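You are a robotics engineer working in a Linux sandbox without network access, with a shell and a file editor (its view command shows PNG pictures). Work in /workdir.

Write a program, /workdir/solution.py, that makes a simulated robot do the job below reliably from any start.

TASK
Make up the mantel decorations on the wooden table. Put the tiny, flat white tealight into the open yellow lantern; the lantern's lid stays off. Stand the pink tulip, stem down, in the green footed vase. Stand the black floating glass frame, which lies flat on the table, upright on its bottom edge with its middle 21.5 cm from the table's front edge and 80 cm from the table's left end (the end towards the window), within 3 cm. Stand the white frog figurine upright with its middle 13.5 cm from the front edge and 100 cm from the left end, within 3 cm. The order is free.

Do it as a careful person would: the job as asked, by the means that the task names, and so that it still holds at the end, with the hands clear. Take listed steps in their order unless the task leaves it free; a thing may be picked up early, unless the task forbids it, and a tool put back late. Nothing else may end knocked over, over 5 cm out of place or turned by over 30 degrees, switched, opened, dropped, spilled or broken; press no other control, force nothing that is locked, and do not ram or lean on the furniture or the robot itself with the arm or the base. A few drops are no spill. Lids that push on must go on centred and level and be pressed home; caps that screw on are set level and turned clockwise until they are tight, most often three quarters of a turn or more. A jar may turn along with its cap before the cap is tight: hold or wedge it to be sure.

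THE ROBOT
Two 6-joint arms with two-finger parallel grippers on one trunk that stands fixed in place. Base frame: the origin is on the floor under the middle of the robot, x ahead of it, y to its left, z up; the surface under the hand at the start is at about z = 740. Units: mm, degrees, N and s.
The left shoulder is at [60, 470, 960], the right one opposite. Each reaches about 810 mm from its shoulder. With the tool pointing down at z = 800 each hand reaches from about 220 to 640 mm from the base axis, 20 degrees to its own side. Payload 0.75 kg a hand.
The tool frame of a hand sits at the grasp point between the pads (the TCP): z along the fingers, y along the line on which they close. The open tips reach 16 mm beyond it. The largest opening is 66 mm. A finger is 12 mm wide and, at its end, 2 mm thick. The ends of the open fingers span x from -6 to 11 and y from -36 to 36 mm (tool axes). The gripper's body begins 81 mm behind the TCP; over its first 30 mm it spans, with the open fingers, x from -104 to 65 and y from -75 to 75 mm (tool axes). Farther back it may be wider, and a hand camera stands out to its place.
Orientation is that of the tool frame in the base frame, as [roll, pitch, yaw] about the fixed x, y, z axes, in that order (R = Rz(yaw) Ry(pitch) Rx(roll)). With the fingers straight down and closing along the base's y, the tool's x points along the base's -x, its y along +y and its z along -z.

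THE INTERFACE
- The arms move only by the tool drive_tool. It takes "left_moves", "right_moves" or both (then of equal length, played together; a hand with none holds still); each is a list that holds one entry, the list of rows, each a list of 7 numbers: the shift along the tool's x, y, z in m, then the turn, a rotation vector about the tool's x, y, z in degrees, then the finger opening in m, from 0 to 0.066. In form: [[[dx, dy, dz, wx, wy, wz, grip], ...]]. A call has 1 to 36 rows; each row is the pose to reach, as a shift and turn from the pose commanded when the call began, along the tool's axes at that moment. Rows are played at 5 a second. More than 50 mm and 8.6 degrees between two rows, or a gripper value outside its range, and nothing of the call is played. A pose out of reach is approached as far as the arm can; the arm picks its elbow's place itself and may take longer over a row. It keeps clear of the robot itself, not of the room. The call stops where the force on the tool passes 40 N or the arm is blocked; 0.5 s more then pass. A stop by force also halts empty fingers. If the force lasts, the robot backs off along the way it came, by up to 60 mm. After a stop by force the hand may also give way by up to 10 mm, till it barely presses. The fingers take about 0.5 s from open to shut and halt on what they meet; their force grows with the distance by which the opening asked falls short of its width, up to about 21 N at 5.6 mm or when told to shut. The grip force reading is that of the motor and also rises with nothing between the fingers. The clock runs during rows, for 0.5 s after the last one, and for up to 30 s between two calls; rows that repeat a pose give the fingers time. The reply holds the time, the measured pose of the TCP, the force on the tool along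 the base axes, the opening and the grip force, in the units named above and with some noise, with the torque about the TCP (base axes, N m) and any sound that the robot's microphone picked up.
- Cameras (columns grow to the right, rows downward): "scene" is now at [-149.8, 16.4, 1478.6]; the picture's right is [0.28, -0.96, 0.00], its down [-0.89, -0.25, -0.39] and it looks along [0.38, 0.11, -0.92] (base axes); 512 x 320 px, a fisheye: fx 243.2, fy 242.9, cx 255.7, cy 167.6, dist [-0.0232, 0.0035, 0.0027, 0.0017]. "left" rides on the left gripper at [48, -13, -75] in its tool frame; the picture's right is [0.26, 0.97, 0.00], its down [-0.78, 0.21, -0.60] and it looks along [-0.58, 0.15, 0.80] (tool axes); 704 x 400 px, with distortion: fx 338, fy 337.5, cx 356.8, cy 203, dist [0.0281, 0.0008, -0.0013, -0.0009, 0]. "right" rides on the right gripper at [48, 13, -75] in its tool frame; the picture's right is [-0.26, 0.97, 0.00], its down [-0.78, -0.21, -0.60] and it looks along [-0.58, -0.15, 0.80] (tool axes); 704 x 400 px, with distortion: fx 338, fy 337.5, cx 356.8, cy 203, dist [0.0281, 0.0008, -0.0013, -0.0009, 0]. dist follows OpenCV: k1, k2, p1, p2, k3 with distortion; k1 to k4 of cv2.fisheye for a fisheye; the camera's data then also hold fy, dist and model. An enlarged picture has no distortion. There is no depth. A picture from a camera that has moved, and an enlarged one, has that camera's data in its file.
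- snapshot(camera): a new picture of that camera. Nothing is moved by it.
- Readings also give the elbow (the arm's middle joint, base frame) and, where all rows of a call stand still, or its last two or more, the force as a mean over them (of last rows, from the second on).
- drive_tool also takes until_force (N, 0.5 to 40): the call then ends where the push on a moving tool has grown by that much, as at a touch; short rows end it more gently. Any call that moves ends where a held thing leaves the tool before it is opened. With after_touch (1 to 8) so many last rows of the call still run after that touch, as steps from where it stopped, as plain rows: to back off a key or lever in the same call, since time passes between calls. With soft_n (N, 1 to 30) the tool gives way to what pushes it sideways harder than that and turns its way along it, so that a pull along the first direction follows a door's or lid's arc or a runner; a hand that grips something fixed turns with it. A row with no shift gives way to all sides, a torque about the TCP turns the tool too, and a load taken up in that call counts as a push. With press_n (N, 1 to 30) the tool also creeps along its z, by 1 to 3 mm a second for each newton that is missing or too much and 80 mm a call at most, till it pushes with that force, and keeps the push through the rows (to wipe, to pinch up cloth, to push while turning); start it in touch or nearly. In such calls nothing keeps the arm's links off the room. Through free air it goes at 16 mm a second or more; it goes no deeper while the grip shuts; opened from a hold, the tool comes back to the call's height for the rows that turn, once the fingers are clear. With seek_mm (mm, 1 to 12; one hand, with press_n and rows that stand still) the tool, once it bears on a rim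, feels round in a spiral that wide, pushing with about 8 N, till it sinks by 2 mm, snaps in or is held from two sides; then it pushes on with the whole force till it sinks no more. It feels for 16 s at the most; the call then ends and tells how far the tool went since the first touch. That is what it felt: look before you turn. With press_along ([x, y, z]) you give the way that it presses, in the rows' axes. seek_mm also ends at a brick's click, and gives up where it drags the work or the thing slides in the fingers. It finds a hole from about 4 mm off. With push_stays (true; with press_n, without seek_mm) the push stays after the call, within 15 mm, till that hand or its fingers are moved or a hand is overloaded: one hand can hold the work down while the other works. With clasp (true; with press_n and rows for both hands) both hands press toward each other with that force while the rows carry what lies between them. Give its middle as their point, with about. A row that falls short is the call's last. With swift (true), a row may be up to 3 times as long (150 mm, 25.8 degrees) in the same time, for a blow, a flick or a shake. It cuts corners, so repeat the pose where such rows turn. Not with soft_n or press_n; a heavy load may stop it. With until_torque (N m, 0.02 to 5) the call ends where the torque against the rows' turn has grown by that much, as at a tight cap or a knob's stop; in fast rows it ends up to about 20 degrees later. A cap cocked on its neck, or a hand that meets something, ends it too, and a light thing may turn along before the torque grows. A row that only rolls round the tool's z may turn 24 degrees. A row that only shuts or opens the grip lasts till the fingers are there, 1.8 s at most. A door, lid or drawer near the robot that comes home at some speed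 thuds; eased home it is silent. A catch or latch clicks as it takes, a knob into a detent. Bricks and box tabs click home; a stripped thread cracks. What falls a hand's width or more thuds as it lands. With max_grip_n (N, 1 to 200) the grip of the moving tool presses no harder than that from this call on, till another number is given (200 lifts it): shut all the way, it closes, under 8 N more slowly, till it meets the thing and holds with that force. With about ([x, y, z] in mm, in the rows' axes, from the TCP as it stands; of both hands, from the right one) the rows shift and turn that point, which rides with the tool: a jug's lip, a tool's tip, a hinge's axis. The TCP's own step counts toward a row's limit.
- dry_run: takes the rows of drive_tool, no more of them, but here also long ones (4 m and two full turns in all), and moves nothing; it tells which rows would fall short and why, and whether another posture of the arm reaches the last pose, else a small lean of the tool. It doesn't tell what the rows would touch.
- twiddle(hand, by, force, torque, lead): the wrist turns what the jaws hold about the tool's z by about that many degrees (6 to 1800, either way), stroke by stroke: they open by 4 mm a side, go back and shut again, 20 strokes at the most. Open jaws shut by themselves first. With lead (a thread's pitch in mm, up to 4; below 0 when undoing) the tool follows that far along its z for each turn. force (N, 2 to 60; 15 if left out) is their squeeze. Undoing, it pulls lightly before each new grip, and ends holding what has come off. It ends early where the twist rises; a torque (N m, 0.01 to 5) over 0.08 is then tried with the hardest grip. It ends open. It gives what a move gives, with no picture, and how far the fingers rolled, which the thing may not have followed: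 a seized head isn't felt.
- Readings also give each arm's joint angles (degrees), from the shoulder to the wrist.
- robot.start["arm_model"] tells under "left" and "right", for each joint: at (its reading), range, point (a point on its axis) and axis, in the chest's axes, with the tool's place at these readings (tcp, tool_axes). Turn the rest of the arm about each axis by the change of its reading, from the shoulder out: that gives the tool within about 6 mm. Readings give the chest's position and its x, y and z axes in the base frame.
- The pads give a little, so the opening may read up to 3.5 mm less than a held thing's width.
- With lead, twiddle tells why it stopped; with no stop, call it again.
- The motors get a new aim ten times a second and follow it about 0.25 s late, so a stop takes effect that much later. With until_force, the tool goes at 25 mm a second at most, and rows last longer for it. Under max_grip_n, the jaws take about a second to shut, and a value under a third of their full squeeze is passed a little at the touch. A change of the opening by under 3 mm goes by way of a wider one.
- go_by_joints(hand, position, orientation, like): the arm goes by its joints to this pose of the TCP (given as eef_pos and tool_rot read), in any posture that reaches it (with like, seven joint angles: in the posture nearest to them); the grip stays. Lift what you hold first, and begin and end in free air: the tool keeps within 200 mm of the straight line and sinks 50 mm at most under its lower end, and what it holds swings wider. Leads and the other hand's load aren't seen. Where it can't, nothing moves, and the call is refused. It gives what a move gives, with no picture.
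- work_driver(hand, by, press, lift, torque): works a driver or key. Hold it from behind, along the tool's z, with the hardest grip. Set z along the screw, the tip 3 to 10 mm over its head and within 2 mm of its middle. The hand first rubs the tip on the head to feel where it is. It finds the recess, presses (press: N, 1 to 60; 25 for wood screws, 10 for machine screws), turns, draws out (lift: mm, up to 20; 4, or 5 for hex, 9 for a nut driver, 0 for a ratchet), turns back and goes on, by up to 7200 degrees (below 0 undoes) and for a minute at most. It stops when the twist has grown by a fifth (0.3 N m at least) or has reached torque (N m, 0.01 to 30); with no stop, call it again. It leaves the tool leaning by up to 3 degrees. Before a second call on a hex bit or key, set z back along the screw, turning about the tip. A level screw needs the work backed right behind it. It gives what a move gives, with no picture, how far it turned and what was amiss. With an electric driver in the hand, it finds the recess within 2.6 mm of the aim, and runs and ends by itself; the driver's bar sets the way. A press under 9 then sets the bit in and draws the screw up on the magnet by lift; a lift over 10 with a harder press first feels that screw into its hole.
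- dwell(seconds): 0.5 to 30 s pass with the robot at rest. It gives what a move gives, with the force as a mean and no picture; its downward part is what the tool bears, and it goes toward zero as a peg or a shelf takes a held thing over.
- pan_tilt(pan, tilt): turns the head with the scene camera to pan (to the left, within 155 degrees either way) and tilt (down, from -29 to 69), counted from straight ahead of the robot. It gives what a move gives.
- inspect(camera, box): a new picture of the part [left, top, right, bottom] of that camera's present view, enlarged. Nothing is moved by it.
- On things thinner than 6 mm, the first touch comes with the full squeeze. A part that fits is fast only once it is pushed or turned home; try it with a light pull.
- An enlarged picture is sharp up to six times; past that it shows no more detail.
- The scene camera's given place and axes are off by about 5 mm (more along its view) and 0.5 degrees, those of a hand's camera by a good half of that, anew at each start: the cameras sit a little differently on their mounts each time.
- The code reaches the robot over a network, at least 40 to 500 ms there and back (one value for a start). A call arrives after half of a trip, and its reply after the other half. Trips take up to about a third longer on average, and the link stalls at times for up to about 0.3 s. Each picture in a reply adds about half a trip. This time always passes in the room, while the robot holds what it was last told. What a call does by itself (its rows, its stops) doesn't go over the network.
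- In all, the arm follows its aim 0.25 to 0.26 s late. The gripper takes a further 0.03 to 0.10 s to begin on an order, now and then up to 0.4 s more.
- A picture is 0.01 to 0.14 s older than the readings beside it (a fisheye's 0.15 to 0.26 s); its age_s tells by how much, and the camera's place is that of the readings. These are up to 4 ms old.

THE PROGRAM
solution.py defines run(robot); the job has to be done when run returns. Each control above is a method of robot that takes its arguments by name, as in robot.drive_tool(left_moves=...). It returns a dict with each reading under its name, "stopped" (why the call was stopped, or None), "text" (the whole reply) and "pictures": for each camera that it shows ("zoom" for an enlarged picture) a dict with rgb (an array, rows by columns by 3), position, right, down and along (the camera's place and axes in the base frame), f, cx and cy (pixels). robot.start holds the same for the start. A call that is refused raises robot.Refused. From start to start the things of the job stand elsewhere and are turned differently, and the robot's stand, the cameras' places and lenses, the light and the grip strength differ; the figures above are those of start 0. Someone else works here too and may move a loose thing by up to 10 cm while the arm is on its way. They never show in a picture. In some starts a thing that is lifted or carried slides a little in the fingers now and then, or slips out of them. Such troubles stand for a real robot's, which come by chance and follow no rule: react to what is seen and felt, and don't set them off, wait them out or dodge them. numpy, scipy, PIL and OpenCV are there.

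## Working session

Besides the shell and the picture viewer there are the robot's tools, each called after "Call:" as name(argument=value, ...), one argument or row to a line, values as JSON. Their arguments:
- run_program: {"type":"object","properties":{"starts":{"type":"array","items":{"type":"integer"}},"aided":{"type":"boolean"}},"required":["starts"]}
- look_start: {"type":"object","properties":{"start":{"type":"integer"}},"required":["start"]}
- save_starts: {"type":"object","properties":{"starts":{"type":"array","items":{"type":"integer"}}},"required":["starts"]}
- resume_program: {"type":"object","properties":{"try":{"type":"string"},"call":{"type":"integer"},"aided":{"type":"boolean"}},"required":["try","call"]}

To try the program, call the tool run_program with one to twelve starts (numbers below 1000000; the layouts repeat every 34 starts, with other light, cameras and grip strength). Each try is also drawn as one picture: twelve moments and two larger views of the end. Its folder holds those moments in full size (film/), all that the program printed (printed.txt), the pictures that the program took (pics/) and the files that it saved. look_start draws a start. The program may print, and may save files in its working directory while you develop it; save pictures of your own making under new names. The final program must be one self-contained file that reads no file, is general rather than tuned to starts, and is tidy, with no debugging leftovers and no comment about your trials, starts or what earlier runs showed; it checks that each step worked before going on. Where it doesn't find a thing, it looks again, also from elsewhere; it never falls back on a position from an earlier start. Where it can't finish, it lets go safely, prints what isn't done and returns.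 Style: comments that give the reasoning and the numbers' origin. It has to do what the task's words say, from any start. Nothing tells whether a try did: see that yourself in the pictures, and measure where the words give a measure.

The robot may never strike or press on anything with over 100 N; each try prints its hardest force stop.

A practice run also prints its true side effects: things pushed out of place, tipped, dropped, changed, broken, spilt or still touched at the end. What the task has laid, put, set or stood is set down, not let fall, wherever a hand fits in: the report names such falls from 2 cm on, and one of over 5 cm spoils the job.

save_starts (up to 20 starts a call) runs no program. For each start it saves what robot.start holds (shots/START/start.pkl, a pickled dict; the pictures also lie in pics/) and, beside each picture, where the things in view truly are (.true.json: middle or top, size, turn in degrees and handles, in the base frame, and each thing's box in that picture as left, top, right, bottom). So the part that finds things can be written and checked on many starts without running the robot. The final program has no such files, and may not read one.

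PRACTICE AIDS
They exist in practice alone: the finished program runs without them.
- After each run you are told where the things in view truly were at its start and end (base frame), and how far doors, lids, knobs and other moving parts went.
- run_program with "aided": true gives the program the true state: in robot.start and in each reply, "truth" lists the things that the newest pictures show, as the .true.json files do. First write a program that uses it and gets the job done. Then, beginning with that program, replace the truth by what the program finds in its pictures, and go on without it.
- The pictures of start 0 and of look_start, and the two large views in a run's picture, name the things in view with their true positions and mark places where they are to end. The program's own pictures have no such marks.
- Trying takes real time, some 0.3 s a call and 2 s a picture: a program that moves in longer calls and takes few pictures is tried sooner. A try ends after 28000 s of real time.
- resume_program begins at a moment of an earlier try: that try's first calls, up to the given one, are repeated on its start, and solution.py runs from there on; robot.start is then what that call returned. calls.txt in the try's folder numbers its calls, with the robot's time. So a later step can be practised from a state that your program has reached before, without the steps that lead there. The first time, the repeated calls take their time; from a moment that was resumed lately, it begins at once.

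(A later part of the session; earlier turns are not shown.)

```bash
cd /workdir && cat src/e_plans.py
```

```text
# The task's places: mm from the front edge and from the left end.
FRAME_PLACE = (215, 800)
FROG_PLACE = (135, 1000)
BLOOM_OPENING = 44.0   # 7 mm on each side of the bloom


class NoRoom(Trouble):
    """No grasp leaves the hand enough room."""


class Pick(NamedTuple):
    """How to take a thing up."""

    side: str
    grasp: Pose      # of the tool, in the thing's frame
    opening: float   # to come in with
    way: Way
    merit: float


def sides_by_nearness(point):
    return sorted(MIRROR, key=lambda side: norm(shoulder(side) - point))


def choose_pick(scene, thing, opening, grasp_sets, placing):
    """The pick with the most room both for taking a thing and for what follows.

    `grasp_sets` holds (cost, grasps); the grasps of a set are alike for what follows, and
    placing(pick) gives the merit of that, or None.
    """
    # Where the thing lies close to another, no way of placing it has more room than that.
    hope = min([ROOMY] + [other.shape.distance(other.pose.local(thing.points())).min()
                          for other in scene.known() if other is not thing]) - 2
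    best = None
    for rank, side in enumerate(sides_by_nearness(thing.pose.position)):
        mover = Mover(scene, side, opening, [thing])
        for cost, grasps in sorted(grasp_sets, key=lambda entry: entry[0]):
            cost += 4 * rank
            if best is not None and ROOMY - 2 + hope - cost <= best.merit:
                break
            way = mover.best_way([(thing.pose @ grasp, 0) for grasp in grasps])
            if way is None or best is not None and way.merit + hope - cost <= best.merit:
                continue
            pick = Pick(side, thing.pose.inverse() @ way.pose, opening, way, way.merit - cost)
            merit = placing(pick)
            if merit is not None and (best is None or pick.merit + merit > best.merit):
                best = pick._replace(merit=pick.merit + merit)
    if best is None:
        raise NoRoom(f"no hand has room to take the {thing.name} to its place")
    return best


def cramped(scene, planner):
    """Whether a pick would leave less than 7 mm: the hand and the things are each known to 3 mm."""
    try:
        return planner(scene).way.gap < 7
    except NoRoom:
        return True


def pinch(tips, axes):
    """The tool's pose with its fingertips' middle at a point."""
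    return Pose(np.asarray(tips, float) - FINGERTIP * axes[:, 2], axes)


def corner_dip(lean):
    """How far a leaning fingertip's corner reaches past its middle; it is 10 to 12 mm wide."""
    return 6 * abs(np.sin(np.radians(lean)))


def tealight_pick(scene):
    """From above with the tips 3 mm off the table. A lean at the pick is the lean at the lantern."""
    grasp_sets = [(0.12 * abs(lean), [pinch(UP * (3 + corner_dip(lean)), rot_z(yaw) @ rot_y(lean) @ DOWN)
                                      for yaw in range(0, 360, 15)])
                  for lean in (0, 10, -10, 20, -20, 30, -30)]

    def placing(pick):
        way = tealight_drop(scene, pick.side, pick.grasp)
        return way and way.merit

    return choose_pick(scene, scene.tealight, 56, grasp_sets, placing)


def tealight_drop(scene, side, grasp):
    """The hand does not fit into the lantern: the tealight goes level, as deep as the fingers go."""
    rim = scene.lantern.pose.position + UP * LANTERN.height
    options = [(Pose(rim - UP * depth, rot_z(spin)) @ grasp, 0.45 * (25 - depth))
               for depth in (25, 15, 5) for spin in range(0, 360, 15)]
    return Mover(scene, side, 2 * TEALIGHT.radius + 6, (), scene.tealight, grasp).best_way(options)


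def tulip_pick(scene):
    """By the bloom: the stem below the leaves goes deep into the vase, and between them fingers catch.

    The tips go as far past the bloom's middle as the table allows, 11 mm at the most.
    """
    tulip = scene.tulip
    level = rot_z(heading(tulip.pose.axes[:, 0]))
    grasp_sets = []
    for along, lean, roll, flip in product((0, -7), (0, 10, -10, 20, -20, 30), (0, 8, -8, 15, -15), (0, 180)):
        pose = pinch(tulip.pose.apply([along, 0, 0]), level @ rot_x(roll) @ rot_y(-lean) @ rot_z(flip) @ DOWN)
        lowest = min(pose.apply(finger)[:, 2].min() for finger in both_fingers(FINGER[0], BLOOM_OPENING))
        past = min(11, (lowest - TABLE_Z - 1.5) / -pose.axes[2, 2])
        if past > 5.5:
            grasp_sets.append((0.1 * abs(lean) + 0.25 * abs(roll) - 0.3 * along,
                               [tulip.pose.inverse() @ backed_off(pose, -past)]))

    def placing(pick):
        if pick.side != sides_by_nearness(scene.vase.pose.position)[0]:   # the other hand is to watch
            return None
        way = tulip_insertion(scene, pick.side, pick.grasp)
        return way and way.merit

    return choose_pick(scene, tulip, BLOOM_OPENING, grasp_sets, placing)


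def tulip_insertion(scene, side, grasp):
    """Straight down till the stem's end is 2 mm over the vase's floor, the leaves centred in the neck."""
    floor = scene.vase.pose.position + UP * (VASE_FLOOR + 2)
    upright = Pose(np.array([0, 5, -STEM_END[0]]), rot_y(-90))
    releaser = Mover(scene, side, WIDE, [scene.tulip])
    sight = unit((floor - scene.eyes.whole.position) * [1, 1, 0])
    options = []
    for spin in range(0, 360, 10):
        pose = Pose(floor, rot_z(spin)) @ upright @ grasp
        q = inverse(side, *pose, PARK)
        back = None if q is None else releaser.trace(q, [backed_off(pose, 70)])
        if back is not None and back[1] >= TIGHT:
            hiding = max(0, pose.axes[:, 2] @ sight - 0.75)   # the hand between the head and the stem
            options.append((pose, max(0, ROOMY - back[1]) + 20 * hiding))
    return Mover(scene, side, 30, [scene.vase], scene.tulip, grasp).best_way(options, [UP])


def laying(scene, thing, side, grasp, opening, spots):
    """The way down to the best of some (pose on the table, cost) for a held thing."""
    return Mover(scene, side, opening, (), thing, grasp).best_way([(pose @ grasp, cost) for pose, cost in spots])


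def pick_to_lay(scene, thing, opening, grasp_sets, spots):
    def placing(pick):
        way = laying(scene, thing, pick.side, pick.grasp, opening, spots)
        return way and way.merit

    return choose_pick(scene, thing, opening, grasp_sets, placing)


def berths(scene, thing, start, side, grasps):
    """Spots where a thing, lying as at `start`, leaves room to spare for one of some grasps."""
    taker = Mover(scene, side, WIDE, [thing])
    lying = start.shifted(-at_height(start.position, TABLE_Z))
    spots = []
    for depth, from_left, yaw in product(range(40, 281, 40), range(100, 1400, 50), range(0, 360, 30)):
        pose = Pose(scene.on_table(depth, from_left), rot_z(yaw)) @ lying
        points = pose.apply(thing.shape.points[::8])
        depths = scene.table.local(points)[:, 0]
        if depths.min() < 20 or depths.max() > 280 or any(
                other.shape.distance(other.pose.local(points)).min() < ROOMY
                for other in scene.known() if other is not thing):
            continue
        postures = [inverse(side, *pose @ grasp, PARK) for grasp in grasps]
        room = max((min(taker.gaps(q)[0], 30) - posture_cost(q) for q in postures if q is not None), default=0)
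        if room > 10:
            spots.append((pose, (30 - room) / 2 + 0.02 * norm(pose.position - start.position)))
    return sorted(spots, key=lambda spot: spot[1])[:80]


def tulip_berths(scene, start):
    level = Pose(start.position + 4 * UP, rot_z(heading(start.axes[:, 0])))
    grasps = [start.inverse() @ level @ Pose(np.zeros(3), rot_z(flip) @ DOWN) for flip in (0, 180)]
    return berths(scene, scene.tulip, start, sides_by_nearness(scene.vase.pose.position)[0], grasps)


def stem_pick(scene):
    """By the bare stem, to lay the tulip elsewhere. It lies so low that the tips go to the table."""
    tulip = scene.tulip
    level = rot_z(heading(tulip.pose.axes[:, 0]))
    grasp_sets = []
    for along in (-150, -170, -190, -210):   # the nearer to the bloom, the better it is balanced
        spot = tulip.pose.apply([along, np.interp(along, *np.array(STEM).T[:2]), 0])
        for lean in (0, 15, -15, 30, 45):
            tips = at_height(spot, TABLE_Z + corner_dip(lean))
            grasp_sets.append((0.1 * abs(lean) + 0.08 * (-150 - along),
                               [tulip.pose.inverse() @ pinch(tips, level @ rot_y(-lean) @ rot_z(flip) @ DOWN)
                                for flip in (0, 180)]))
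    return pick_to_lay(scene, tulip, 26, grasp_sets, tulip_berths(scene, tulip.pose))


def frame_pick(scene):
    """The top rail is pinched from the face's side, with one fingertip 2 mm off the glass."""
    x, y, _ = FRAME.HALF
    grasp_sets = [(0.1 * abs(lean) + 0.15 * abs(aside),
                   [pinch((aside, y - FRAME.RAIL / 2, FRAME.GLASS + 2 + corner_dip(lean)),
                          rot_y(lean) @ rot_z(flip) @ DOWN)])
                  for lean in (0, 10, -10, 20, -20, 30, -30) for aside in (0, 25, -25) for flip in (0, 180)]

    def placing(pick):
        carry = frame_carry(scene, pick.side, pick.grasp, pick.way.path[0], scene.frame.pose)
        return carry and carry.merit

    return choose_pick(scene, scene.frame, 40, grasp_sets, placing)


class Carry(NamedTuple):
    """A low way for a held thing to just above its place, where it is to end, and the merit."""

    path: list
    goal: Pose
    merit: float


def best_carry(scene, side, thing, grasp, width, q, options):
    """The best of (the thing's poses on its way, its goal, cost)."""
    holder, releaser = Mover(scene, side, width, (), thing, grasp), Mover(scene, side, WIDE, [thing])
    best, hope = None, min(holder.gaps(q)[0], ROOMY) - 3
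    for poses, goal, cost in sorted(options, key=lambda option: option[2]):
        if best is not None and hope - cost <= best.merit:
            break
        there = holder.trace(q, [pose @ grasp for pose in poses])
        if there is None or there[1] < TIGHT:
            continue
        away = releaser.trace(there[0][-1], [goal @ grasp, backed_off(goal @ grasp, 50)])
        if away is not None and away[1] >= TIGHT:
            merit = min(there[1], away[1], ROOMY) - cost - max(posture_cost(q) for q in there[0][::3])
            if best is None or merit > best.merit:
                best = Carry(there[0], goal, merit)
    return best


def frame_carry(scene, side, grasp, q, start):
    """Raise the frame about its bottom edge, then take it to its place 6 mm above the table.

    Held by one rail, the frame can hang but not stick out level, so its bottom edge stays on
    the table up to 60 degrees. It slides along its own length only: a sideways drag would turn
    it in the fingers. Sliding keeps the wrist, which ends 22 cm before it, clear of the robot.
    """
    place = scene.on_table(*FRAME_PLACE)
    across, top = start.axes[:, 0], start.axes[:, 1]
    edge = start.apply(-FRAME.HALF * [0, 1, 1])
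    ahead = np.cross(UP, across)
    raised = angle_between(ahead, top)
    wanted = float(np.clip((place - edge) @ ahead + FRAME.HALF[2], 0, 200)) * (raised < 60)
    options = []
    for slide in {wanted, wanted * 0.6, wanted * 0.3}:
        rise = [start.turned(turn(across * (90 - raised) * t), edge)
                .shifted(ahead * slide * t + UP * 6 * np.clip(3 * t - 2, 0, 1)) for t in np.arange(1, 10) / 9]
        for swing in (0, 15, -15, 30, -30):
            goal = Pose(place, scene.table.axes @ rot_z(swing)) @ FRAME.STANDING
            for height, cost in ((6, 0), (130, 8)):   # the second passes over the frog
                over = [pose.shifted(UP * (TABLE_Z + FRAME.HALF[1] + height - pose.position[2]))
                        for pose in (rise[-1], goal)]
                options.append((rise + over + [goal.shifted(UP * 6)], goal,
                                cost + 0.25 * abs(swing) + 0.03 * (wanted - slide)))
    return best_carry(scene, side, scene.frame, grasp, FRAME.RAIL, q, options)


def frog_spots(scene):
    """Upright at its place, best facing the front."""
    return [(Pose(scene.on_table(*FROG_PLACE), scene.table.axes @ rot_z(yaw)), 0.04 * abs(yaw))
            for yaw in range(-180, 180, 15)]


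def frog_pick(scene):
    """By the round head, which is over its centre of mass; best from above, and from the face to the back."""
    grasp_sets = [(0.15 * abs(lean) + min(0.2 * abs(twist), 5),
                   [Pose(FROG_HEAD, rot_z(twist) @ rot_x(lean) @ rot_z(flip) @ DOWN)])
                  for lean in range(-60, 61, 15) for twist in (0, 20, -20, 90, 55, -55) for flip in (90, -90)]

    def placing(pick):
        carry = frog_carry(scene, pick.side, pick.grasp, pick.way.path[0], scene.frog.pose)
        return carry and carry.merit

    return choose_pick(scene, scene.frog, WIDE, grasp_sets, placing)


def frog_carry(scene, side, grasp, q, start):
    """Low over the table where the way is free, so that a slip would do no harm."""
    options = []
    for (goal, cost), height in product(frog_spots(scene)[::2], (15, 60, 130, 260)):
        over = [Pose(at_height(pose.position, TABLE_Z + height), pose.axes) for pose in (start, goal)]
        options.append((over + [goal.shifted(UP * 15)], goal, cost + 0.08 * (height - 15)))
    return best_carry(scene, side, scene.frog, grasp, 40, q, options)


def lying_frog_grasps(pose, lean, twist=0):
    """By the sides of the head. The hand leans towards the crown, by what it will point down once that is up."""
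    crownwards = Pose(pose.apply(FROG_HEAD), rot_z(heading(pose.axes[:, 2]) + twist))
    return [pose.inverse() @ crownwards @ Pose(np.zeros(3), rot_y(lean) @ rot_z(flip) @ DOWN) for flip in (0, 180)]


def frog_berths(scene, start):
    side = sides_by_nearness(scene.on_table(*FROG_PLACE))[0]
    return berths(scene, scene.frog, start, side, lying_frog_grasps(start, 45))


def lying_frog_pick(scene, leans, spots):
    """The leans come best first."""
    grasp_sets = [(rank + 0.25 * abs(twist), [grasp]) for rank, lean in enumerate(leans) for twist in (0, 15, -15)
                  for grasp in lying_frog_grasps(scene.frog.pose, lean, twist)]
    return pick_to_lay(scene, scene.frog, WIDE, grasp_sets, spots)


def frog_raising_pick(scene):
    return lying_frog_pick(scene, (45, 30, 60, 15, 0), frog_spots(scene))


def frog_shifting_pick(scene):
    """Past 30 degrees towards its feet, the fingers would meet the belly."""
    return lying_frog_pick(scene, (0, -15, -30), frog_berths(scene, scene.frog.pose))


def viewpoint(scene, side, eye, point):
    """The way to where the hand camera is at `eye` and sees a point.

    It sees from 5 to 66 degrees off the fingers, and past their tips from 35 degrees on.
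    """
    sight = point - eye
    aim = rot_z(heading(sight)) @ rot_y(angle_between(sight, UP))
    options = [(Pose(eye, aim @ rot_z(roll) @ rot_y(off)) @ Pose(-HAND_CAMERA), 0.1 * (48 - off))
               for off in (48, 30, 15) for roll in range(0, 360, 30)]
    return Mover(scene, side, WIDE).best_way(options, [UP])
```

```bash
cd /workdir && cat src/f_job.py dev/wrap.py
```

```text
# --------------------------------------------------------------------- job

# The tealight comes before the tall tulip, and the frame lies on the frog's place.
STEPS = ("the tealight into the lantern", "the tulip into the vase", "the frame upright at its place",
         "the frog at its place")


def get_ready(robot):
    """Park the arms, then calibrate them and the cameras on the table's grain."""
    arms = {side: Arm(robot, side) for side in MIRROR}
    for arm in arms.values():
        arm.anchor()
        arm.follow(joint_line(arm.q, PARK))
    eyes = Eyes(robot, arms)
    eyes.survey()
    for side, arm in arms.items():
        matched = 0
        for tcp, lean, spin in SIGHTS[side]:
            arm.follow(joint_line(arm.q, inverse(side, np.array(tcp, float), turn(lean) @ rot_z(spin) @ DOWN, arm.q)))
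            matched += eyes.sight(arm, eyes.hand(arm))
        arm.follow(joint_line(arm.q, PARK))
        if matched < 3:   # fewer do not tell six zero errors from the camera's mounting
            raise Trouble(f"the {side} hand camera could not be calibrated")
    if eyes.calibrate() > 3:
        raise Trouble("the cameras do not agree about the table")
    return eyes


class Hold:
    """A thing in a hand."""

    def __init__(self, scene, arm, thing, opening):
        self.scene, self.arm, self.thing, self.opening = scene, arm, thing, opening
        self.width, self.source = arm.width, thing.pose
        self.grasp = thing.pose.inverse() @ arm.pose
        thing.resting, arm.trail = False, [arm.q]

    def mover(self, spared=()):
        return Mover(self.scene, self.arm.side, self.width + 6, spared, self.thing, self.grasp)

    @property
    def lost(self):
        return self.arm.width < self.width / 2 - 1

    def follow(self):
        """Check that the thing is still there, and bring its pose up to date."""
        if self.lost:
            raise Trouble(f"the {self.thing.name} has slipped out of the fingers")
        self.thing.pose = self.arm.pose @ self.grasp.inverse()


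class Job:
    """The four steps, each with its check, and the moves they are made of."""

    def __init__(self, eyes):
        self.arms, self.scene = eyes.arms, Scene(eyes)
        self.hold = None
        self.worked = False   # whether a hand was at work in this round
        self.finished = set()

    # Moving

    def leave(self, arm, mover):
        """Get out into open air."""
        if mover.gaps(arm.q)[1] < 30:
            arm.follow(mover.best_out(arm.q).path, 80)

    def go(self, arm, mover, goal):
        """Through open air to some joint angles."""
        self.leave(arm, mover)
        arm.follow(mover.route(arm.q, goal), 120 if self.hold else 150)
        if np.abs(arm.q - goal).max() > 10:   # rows are tool poses: the wrist may have gone the other way round
            arm.anchor(goal)
        if np.abs(arm.q - goal).max() > 10:
            raise Trouble(f"the {arm.side} arm did not take the planned posture")

    def park(self, but=None):
        for arm in self.arms.values():
            if arm is not but and np.abs(arm.q - PARK).max() > 6:
                self.go(arm, Mover(self.scene, arm.side, arm.width), PARK)

    def come_in(self, arm, mover, way, target, halt, look):
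        """Go along a way to its pose, with a look at its start and `halt` steps before its end.

        The way moves along with the target. Returns False where a look calls for a new plan:
        the target was moved, or something else has come too near.
        """
        planned, known, here = target.pose, set(self.scene.known()), len(way.path) - 1
        for stop in sorted({min(halt, here), 0} - {here} | {0}, reverse=True):
            if not look() or not known <= set(self.scene.known()):
                return False
            change = Pose(target.pose.position, turn_on_table(target.shape, planned, target.pose)) @ Pose(-planned.position)
            poses = [change @ Pose(*forward(arm.side, q)) for q in way.path[here::-1]]
            ahead = mover.trace(arm.q, poses)
            if ahead is None or ahead[1] < min(way.gap, 8) - 3 or norm(poses[0].position - arm.tcp) > 12:
                return False
            last = max(stop, 1)   # the last step may end in a touch, and is not learnt from
            arm.follow(mover.trace(arm.q, poses[:max(here - last, 0) + 1])[0], 70)
            arm.move(poses[max(here - last, 0)], 40, within=1.2)
            here = stop
        arm.move(poses[-1], 30, learn=False)
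        return True

    # Finding

    def find(self, *things):
        """Make sure of some things' places: by a close look, a look over the table, then from above."""
        scene = self.scene
        for thing in things:
            if thing.pose is not None:
                scene.look_round(thing.pose.position, radius=1)
        if all(thing.pose is not None and thing.seen for thing in things):
            return
        self.park()
        scene.look_everywhere()
        for thing in things:
            spots = [scene.on_table(150, from_left) for from_left in range(250, 1500, 200)]
            if thing.pose is not None:
                spots = [thing.pose.position] + sorted(spots, key=lambda spot: norm(spot - thing.pose.position))
            for spot in spots:
                look = None if thing.seen else self.look_down(spot)
                for other in scene.things if look else ():
                    if other is thing or other.pose is None:
                        scene.update(other, [look])
            if not thing.seen:
                raise Trouble(f"the {thing.name} is not to be seen")

    def post(self, side, eye, point):
        """Put a hand camera at `eye`, facing a point; return its arm, or None if it cannot get there."""
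        arm, way = self.arms[side], viewpoint(self.scene, side, eye, point)
        if way is None:
            return None
        self.go(arm, Mover(self.scene, side, WIDE), way.path[-1])
        arm.set_grip(WIDE)
        return arm

    def look_down(self, point):
        """A hand camera's look from 15 cm above the lantern's height; None if no hand gets there."""
        for side in sides_by_nearness(point):
            self.park(but=self.arms[side])
            arm = self.post(side, at_height(point, TABLE_Z + LANTERN.height + 150), point)
            if arm is not None:
                return self.scene.by_hand(arm)
        return None

    def watch_vase(self):
        """Post the far hand high on its own side, where it looks across the head's line of sight."""
        side = sides_by_nearness(self.scene.vase.pose.position)[1]
        watcher = self.post(side, shoulder(side) + [420, 150 * MIRROR[side], 200],
                            self.scene.vase.pose.position + UP * 300)
        if watcher is None:
            raise Trouble("no hand can watch the vase")
        return watcher

    # Taking and letting go

    def take(self, thing, planner, widths, *others):
        """Take a thing up, with a grip of a width within `widths`; `others` are needed for its plan."""
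        scene = self.scene
        stance = thing.pose and nearest_rest(thing).axes[2]
        for _ in range(5):
            self.find(thing, *others)
            if stance is not None and thing is not scene.tulip and angle_between(stance, thing.pose.axes[2]) > 45:
                raise Trouble(f"the {thing.name} has tipped over")
            pick = planner(scene)
            arm, mover = self.arms[pick.side], Mover(scene, pick.side, pick.opening, [thing])
            self.park(but=arm)
            self.go(arm, Mover(scene, pick.side, max(arm.width, pick.opening)), pick.way.path[-1])
            arm.set_grip(pick.opening)

            def look():
                scene.look_round(arm.tcp, arm)
                return thing.pose is not None

            if self.come_in(arm, mover, pick.way, thing, 3, look):
                break
        else:
            raise Trouble(f"the {thing.name} could not be approached")
        if not widths[0] <= arm.set_grip(0) <= widths[1]:
            width = arm.width
            self.open(arm, pick.opening)
            raise Trouble(f"the fingers closed to {width:.0f} mm: that is not the {thing.name}")
        self.hold = Hold(scene, arm, thing, pick.opening)
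        return self.hold

    def open(self, arm, opening):
        """Ease the grip first, so that the thing settles between the fingers, then open."""
        if arm.grip == 0:
            arm.set_grip(arm.width + 5)
            arm.rest()
        for _ in range(3):
            if arm.set_grip(max(opening, arm.grip)) > opening - 4:
                return
        raise Trouble(f"the {arm.side} fingers do not open")

    def release(self, opening, back, resting=True):
        """Let the held thing go and draw the fingers back along themselves."""
        hold, self.hold = self.hold, None
        hold.thing.pose, hold.thing.resting = hold.arm.pose @ hold.grasp.inverse(), resting
        if resting:
            hold.thing.pose = nearest_rest(hold.thing)
        pose = hold.arm.pose
        hold.arm.relax()
        self.open(hold.arm, opening)
        hold.arm.move(backed_off(pose, back), 40, learn=False)

    def bring(self, vessel, planner, halt, look, spared=()):
        """Bring the held thing into a vessel, with new plans while the looks call for them."""
        hold = self.hold
        for _ in range(5):
            if vessel.pose is None:
                self.scene.look_everywhere()
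            way = vessel.pose and planner(self.scene, hold.arm.side, hold.grasp)
            if way is None:
                break
            self.go(hold.arm, hold.mover(), way.path[-1])
            if self.come_in(hold.arm, hold.mover(spared), way, vessel, halt, look):
                hold.follow()
                return way
        raise Trouble(f"the {hold.thing.name} could not be brought to the {vessel.name}")

    def lay(self, spots, press):
        """Take the held thing through open air to the best of some spots and set it down there."""
        hold, arm = self.hold, self.hold.arm
        way = laying(self.scene, hold.thing, arm.side, hold.grasp, hold.opening, spots)
        if way is None:
            raise Trouble(f"there is no room to set the {hold.thing.name} down")
        self.go(arm, hold.mover(), way.path[-1])
        hold.follow()
        arm.follow(way.path[:0:-1], 70)
        arm.move(Pose(*forward(arm.side, way.path[1])), 40, within=1.5)
        arm.lower(way.pose.shifted(-press * UP))
        self.release(hold.opening, 2 * STEP)
        self.park()

    def recover(self):
        """After trouble: put back what is still held, the way it came, and get the hands clear."""
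        hold = self.hold
        if hold is not None:
            hold.arm.rest()
            try:
                if not hold.lost:
                    hold.arm.follow(hold.arm.trail[::-1], 80, learn=False)
            finally:
                self.release(hold.opening, STEP)
        self.park()
        self.scene.look_everywhere()

    # The steps

    def put_tealight(self):
        scene = self.scene
        hold = self.take(scene.tealight, tealight_pick, (32, 42), scene.lantern)
        arm = hold.arm

        def look():
            hold.follow()
            scene.look_round(arm.tcp, arm, radius=150)
            return scene.lantern.pose is not None

        way = self.bring(scene.lantern, tealight_drop, 3, look)
        self.hold, scene.tealight.pose = None, scene.lantern.pose
        self.open(arm, hold.width + 5)
        arm.follow(way.path[1:], 70)

    def tealight_done(self):
        scene = self.scene
        if scene.tealight.resting and scene.tealight.pose is not None:
            return False
        self.find(scene.lantern)
        look = self.look_down(scene.lantern.pose.position)
        done = look is not None and scene.tealight_in_lantern(look)
        scene.tealight.resting, scene.tealight.pose = not done, scene.lantern.pose if done else None
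        return done

    def look_at_tulip(self, watcher):
        """Measure the held tulip and what is under it; False if it hangs otherwise than was planned."""
        scene, hold = self.scene, self.hold
        hold.follow()
        scene.look_round(hold.arm.tcp, radius=150)
        seen = scene.held_tulip(watcher)
        if seen is None:
            raise Trouble("the tulip is not seen in the fingers")
        # The neck leaves 22 mm round the stem, and half of that may be used up.
        if norm(seen.apply(STEM_END) - scene.tulip.pose.apply(STEM_END)) > 11:
            scene.tulip.pose, hold.grasp = seen, seen.inverse() @ hold.arm.pose
            return False
        return scene.vase.pose is not None

    def put_tulip(self):
        """Where the hand has no room at the bloom, the tulip is first laid aside by its stem."""
        scene = self.scene
        self.find(scene.tulip, scene.vase)
        if cramped(scene, tulip_pick):
            with suppress(NoRoom):
                hold = self.take(scene.tulip, stem_pick, (0, 8), scene.vase)
                self.lay(tulip_berths(scene, hold.source), -4)   # the tips stay off the table as they open
        self.take(scene.tulip, tulip_pick, (10, 36), scene.vase)
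        over_rim = int((VASE.height - VASE_FLOOR) / STEP) + 2
        watcher = self.watch_vase()
        self.bring(scene.vase, tulip_insertion, over_rim, lambda: self.look_at_tulip(watcher), [scene.vase])
        self.release(WIDE, 70, resting=False)

    def tulip_done(self):
        scene = self.scene
        if scene.tulip.resting and scene.tulip.pose is not None:
            return False
        self.park(but=self.arms[sides_by_nearness(scene.vase.pose.position)[1]])
        self.find(scene.vase)
        done = scene.tulip_in_vase(self.watch_vase())
        scene.tulip.resting, scene.tulip.pose = not done, scene.tulip.pose if done else None
        return done

    def set_at_place(self, hold, planner):
        """Carry the held thing low to its place and set it down."""
        arm = hold.arm
        carry = planner(self.scene, arm.side, hold.grasp, arm.q, hold.source)
        if carry is None:
            raise Trouble(f"the way for the {hold.thing.name} is blocked")
        arm.follow(carry.path, 60)
        hold.follow()
        arm.lower((carry.goal @ hold.grasp).shifted(-3 * UP))
        self.release(WIDE, 50)

    def stands_at(self, thing, place, upright):
        """Within 18 mm: that leaves 12 of the task's 30 for the errors of the table's edges and the fit."""
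        self.park()
        self.find(thing)
        return thing.pose.axes[2, upright] > 0.9 and norm((thing.pose.position - self.scene.on_table(*place))[:2]) < 18

    def put_frame(self):
        self.set_at_place(self.take(self.scene.frame, frame_pick, (12, 23)), frame_carry)

    def frame_done(self):
        return self.stands_at(self.scene.frame, FRAME_PLACE, 1)

    def put_frog(self):
        """A frog that has tipped over is stood up on the way, or first laid where there is room for that."""
        scene, frog = self.scene, self.scene.frog
        if frog.pose.axes[2, 2] > 0.9:
            self.set_at_place(self.take(frog, frog_pick, (28, 50)), frog_carry)
            return
        if cramped(scene, frog_raising_pick):
            with suppress(NoRoom):
                hold = self.take(frog, frog_shifting_pick, (28, 50))
                self.lay(frog_berths(scene, hold.source), 0)
        self.take(frog, frog_raising_pick, (28, 50))
        self.lay(frog_spots(scene), 3)

    def frog_done(self):
        return self.stands_at(self.scene.frog, FROG_PLACE, 2)

    def work(self):
        """Go over the steps until one round finds them all done."""
        steps = [(self.tealight_done, self.put_tealight), (self.tulip_done, self.put_tulip),
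                 (self.frame_done, self.put_frame), (self.frog_done, self.put_frog)]
        self.scene.look_everywhere()
        for tries in (3, 2, 1, 0):
            self.worked = False
            for name, step in zip(STEPS, steps):
                self.see_to(name, *step, tries)
            if not self.worked:
                break
        self.park()

    def see_to(self, name, done, do, tries):
        """Do a step until its check passes, that many times at the most."""
        self.finished.discard(name)
        for attempt in range(tries + 1):
            try:
                if done():
                    self.finished.add(name)
                    return
                if attempt < tries:
                    self.worked = True
                    do()
            except Trouble as trouble:
                print(f"Putting {name}: {trouble}.")
                self.worked = True
                self.recover()


def run(robot):
    job = None
    try:
        job = Job(get_ready(robot))
        job.work()
    except (Trouble, robot.Refused) as trouble:
        print(f"Stopping: {trouble}.")
    left = [name for name in STEPS if job is None or name not in job.finished]
    print("Not done: putting " + "; ".join(left) + "." if left else "All four decorations are in place.")


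# ===== development wrapper
import time as _time, pickle as _pk, traceback as _tb
np.set_printoptions(linewidth=200,suppress=True,precision=1)
_S={'truth':{}, 't':0, 'n':0, 'calls':0, 'ind':0}
_LOG=open('log.txt','w')
_NAMES={'tealight':'tealight','lantern':'ceramic lantern','vase':'footed vase','tulip':'silk tulip','frame':'floating frame','frog':'frog figurine'}
class _Proxy:
    def __init__(s,r): s._r=r
    def __getattr__(s,k):
        v=getattr(s._r,k)
        if k in('start','Refused'): return v
        def f(**kw):
            o=v(**kw); _S['t']=o.get('time',_S['t']); _S['calls']+=1
            if o.get('stopped'): _log('STOPPED',k,o['stopped'])
            for line in o.get('text','').split('\n'):
                if any(w in line.lower() for w in('sound','thud','heard','click')): _log('SOUND',line[:150])
            for t in o.get('truth') or []:
                if t['name']=='floating frame' and t['centre'][0]>575 and t['centre'][2]==854 and t['yaw']==78: continue
                old=_S['truth'].get(t['name']); _S['truth'][t['name']]=t
                if old and t['name'] in _NAMES.values() and 'centre' in t and (norm(np.subtract(old['centre'],t['centre']))>2.5 or abs(old['tilt']-t['tilt'])>2) and not (_S.get('job') and _S['job'].hold and _NAMES[_S['job'].hold.thing.name]==t['name']):
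                    _log('   truth',t['name'],old['centre'],'->',t['centre'],'yaw',t['yaw'],'tilt',t['tilt'])
            return o
        return f
def _log(*a): print('%5.0f #%d'%(_S['t'],_S['calls']),' '*_S['ind'],*a,flush=True,file=_LOG)
def _mid(th):
    if th.name=='tulip': return th.pose.apply([-105,-1,0])
    return th.pose.position
def _err(th):
    t=_S['truth'].get(_NAMES.get(th.name))
    if th.pose is None: return 'NONE'
    return _mid(th)[:2]-t['centre'][:2] if t else _mid(th)[:2]
def _patch():
    def trace(cls,name,fmt=lambda r:r,args=lambda *a:''):
        f=getattr(cls,name) if isinstance(cls,type) else globals()[name]
        def g(*a,**k):
            t0=_time.time(); _S['ind']+=1
            try: r=f(*a,**k)
            except Trouble as e: _S['ind']-=1; _log(name,'TROUBLE',e); raise
            _S['ind']-=1; _log(name,args(*a),'->',fmt(r),'(%.0fs)'%(_time.time()-t0)); return r
        if isinstance(cls,type): setattr(cls,name,g)
        else: globals()[name]=g
    way=lambda w: w and 'gap %.0f tilt %.0f n%d q%s'%(w.gap,angle_between(w.pose.axes[:,2],-UP),len(w.path),np.round(w.path[0]).astype(int).tolist())
    for n in('tealight_done','tulip_done','frame_done','frog_done','put_tealight','put_tulip','put_frame','put_frog','recover','lay','look_at_tulip'): trace(Job,n)
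    trace(Job,'come_in',args=lambda s,a,m,w,t,*r:f'{t.name} {way(w)} miss {a.tcp-w.pose.position} F {a.force}')
    trace(Job,'take',lambda h:f'{h.arm.side} w {h.width:.1f} grasp {h.grasp.position}')
    trace(Job,'release'); trace(Job,'look_down',lambda r:r is not None)
    trace(Scene,'held_tulip',lambda p:p and f'mid {p.apply([-105,-1,0])} tilt {angle_between(p.axes[:,0],UP):.0f}',lambda s,l:f'was {_mid(s.tulip)} true {[_S["truth"].get("silk tulip",{}).get(k) for k in ("centre","tilt")]}')
    up=Scene.update; pend=[]
    def update(s,th,looks):
        before=th.pose; up(s,th,looks); e=_err(th)
        moved=0 if before is None or th.pose is None else norm(th.pose.position-before.position)
        if th.name!='lid' and (isinstance(e,str) or (_S['truth'] and norm(e-_S.setdefault('e'+th.name,e))>3.5) or moved>4 or before is None) or th.name=='lid' and moved>6: _log('   upd',th.name,'seen' if th.seen else 'hidden','err' if _S['truth'] else 'at',e,'moved %.0f'%moved,'' if th.pose is None else 'yaw %.0f'%heading(th.pose.axes[:,0]))
    Scene.update=update
    lk=Scene._look
    def look(s,cam,view,parts):
        _S['n']+=1
        d=dict(view.__dict__); d['rgb']=cv2.imencode('.png',view.rgb)[1]
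        _pk.dump(dict(cam=cam,view=d,parts=parts,wood=s.wood.get(cam),truth=dict(_S['truth']),things={t.name:(t.pose and tuple(t.pose),t.resting) for t in s.things},table=tuple(s.table) if hasattr(s,'table') else None,arms={k:(a.q,a.width) for k,a in s.arms.items()},cal=(s.eyes.error,{k:(a.zero,a.mount,a.drift,a.grip) for k,a in s.arms.items()}),woods=s.wood),open('look_%04d.pkl'%_S['calls'],'wb'))
        return lk(s,cam,view,parts)
    Scene._look=look
    fo=Arm.follow
    def follow(a,path,*r,**k):
        fo(a,path,*r,**k); e=a.q-path[-1]
        if abs(e).max()>2.5 or norm(a.force)>26: _log('   follow miss',a.side,e,'F',a.force,'q',np.round(a.q))
        h=_S.get('job') and _S['job'].hold
        if h and h.arm is a:
            t=_S['truth'].get(_NAMES[h.thing.name])
            if t:
                l=a.pose.local(t['centre']); o=_S.get('held')
                if o is None or o[0] is not h or norm(l-o[1])>3: _log('   held',h.thing.name,'in tool',l,'tilt',t['tilt'],'w',a.width,'z',round(a.tcp[2])); _S['held']=(h,l)
    Arm.follow=follow
    ca=Eyes.calibrate
    def cal(s):
        r=ca(s); _log('calib rms %.2f n%d'%(r,len(s.sightings)),s.error,[(a.zero,a.mount[:3]) for a in s.arms.values()]); return r
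    Eyes.calibrate=cal
    ji=Job.__init__
    def jinit(s,e): ji(s,e); _S['job']=s
    Job.__init__=jinit
    si=Scene.__init__
    def init(s,e):
        si(s,e); t=_S['truth'].get('framing table'); _log('table',s.table.position[:2],'%.2f'%heading(s.table.axes[:,0]),'true',t and np.array(t['top'][:2])+[-320,900])
    Scene.__init__=init
_run=run
def run(robot):
    _patch(); t0=_time.time()
    try: _run(_Proxy(robot))
    except Exception: print(_tb.format_exc())
    _log('real %.0f'%(_time.time()-t0)); _LOG.close()
```

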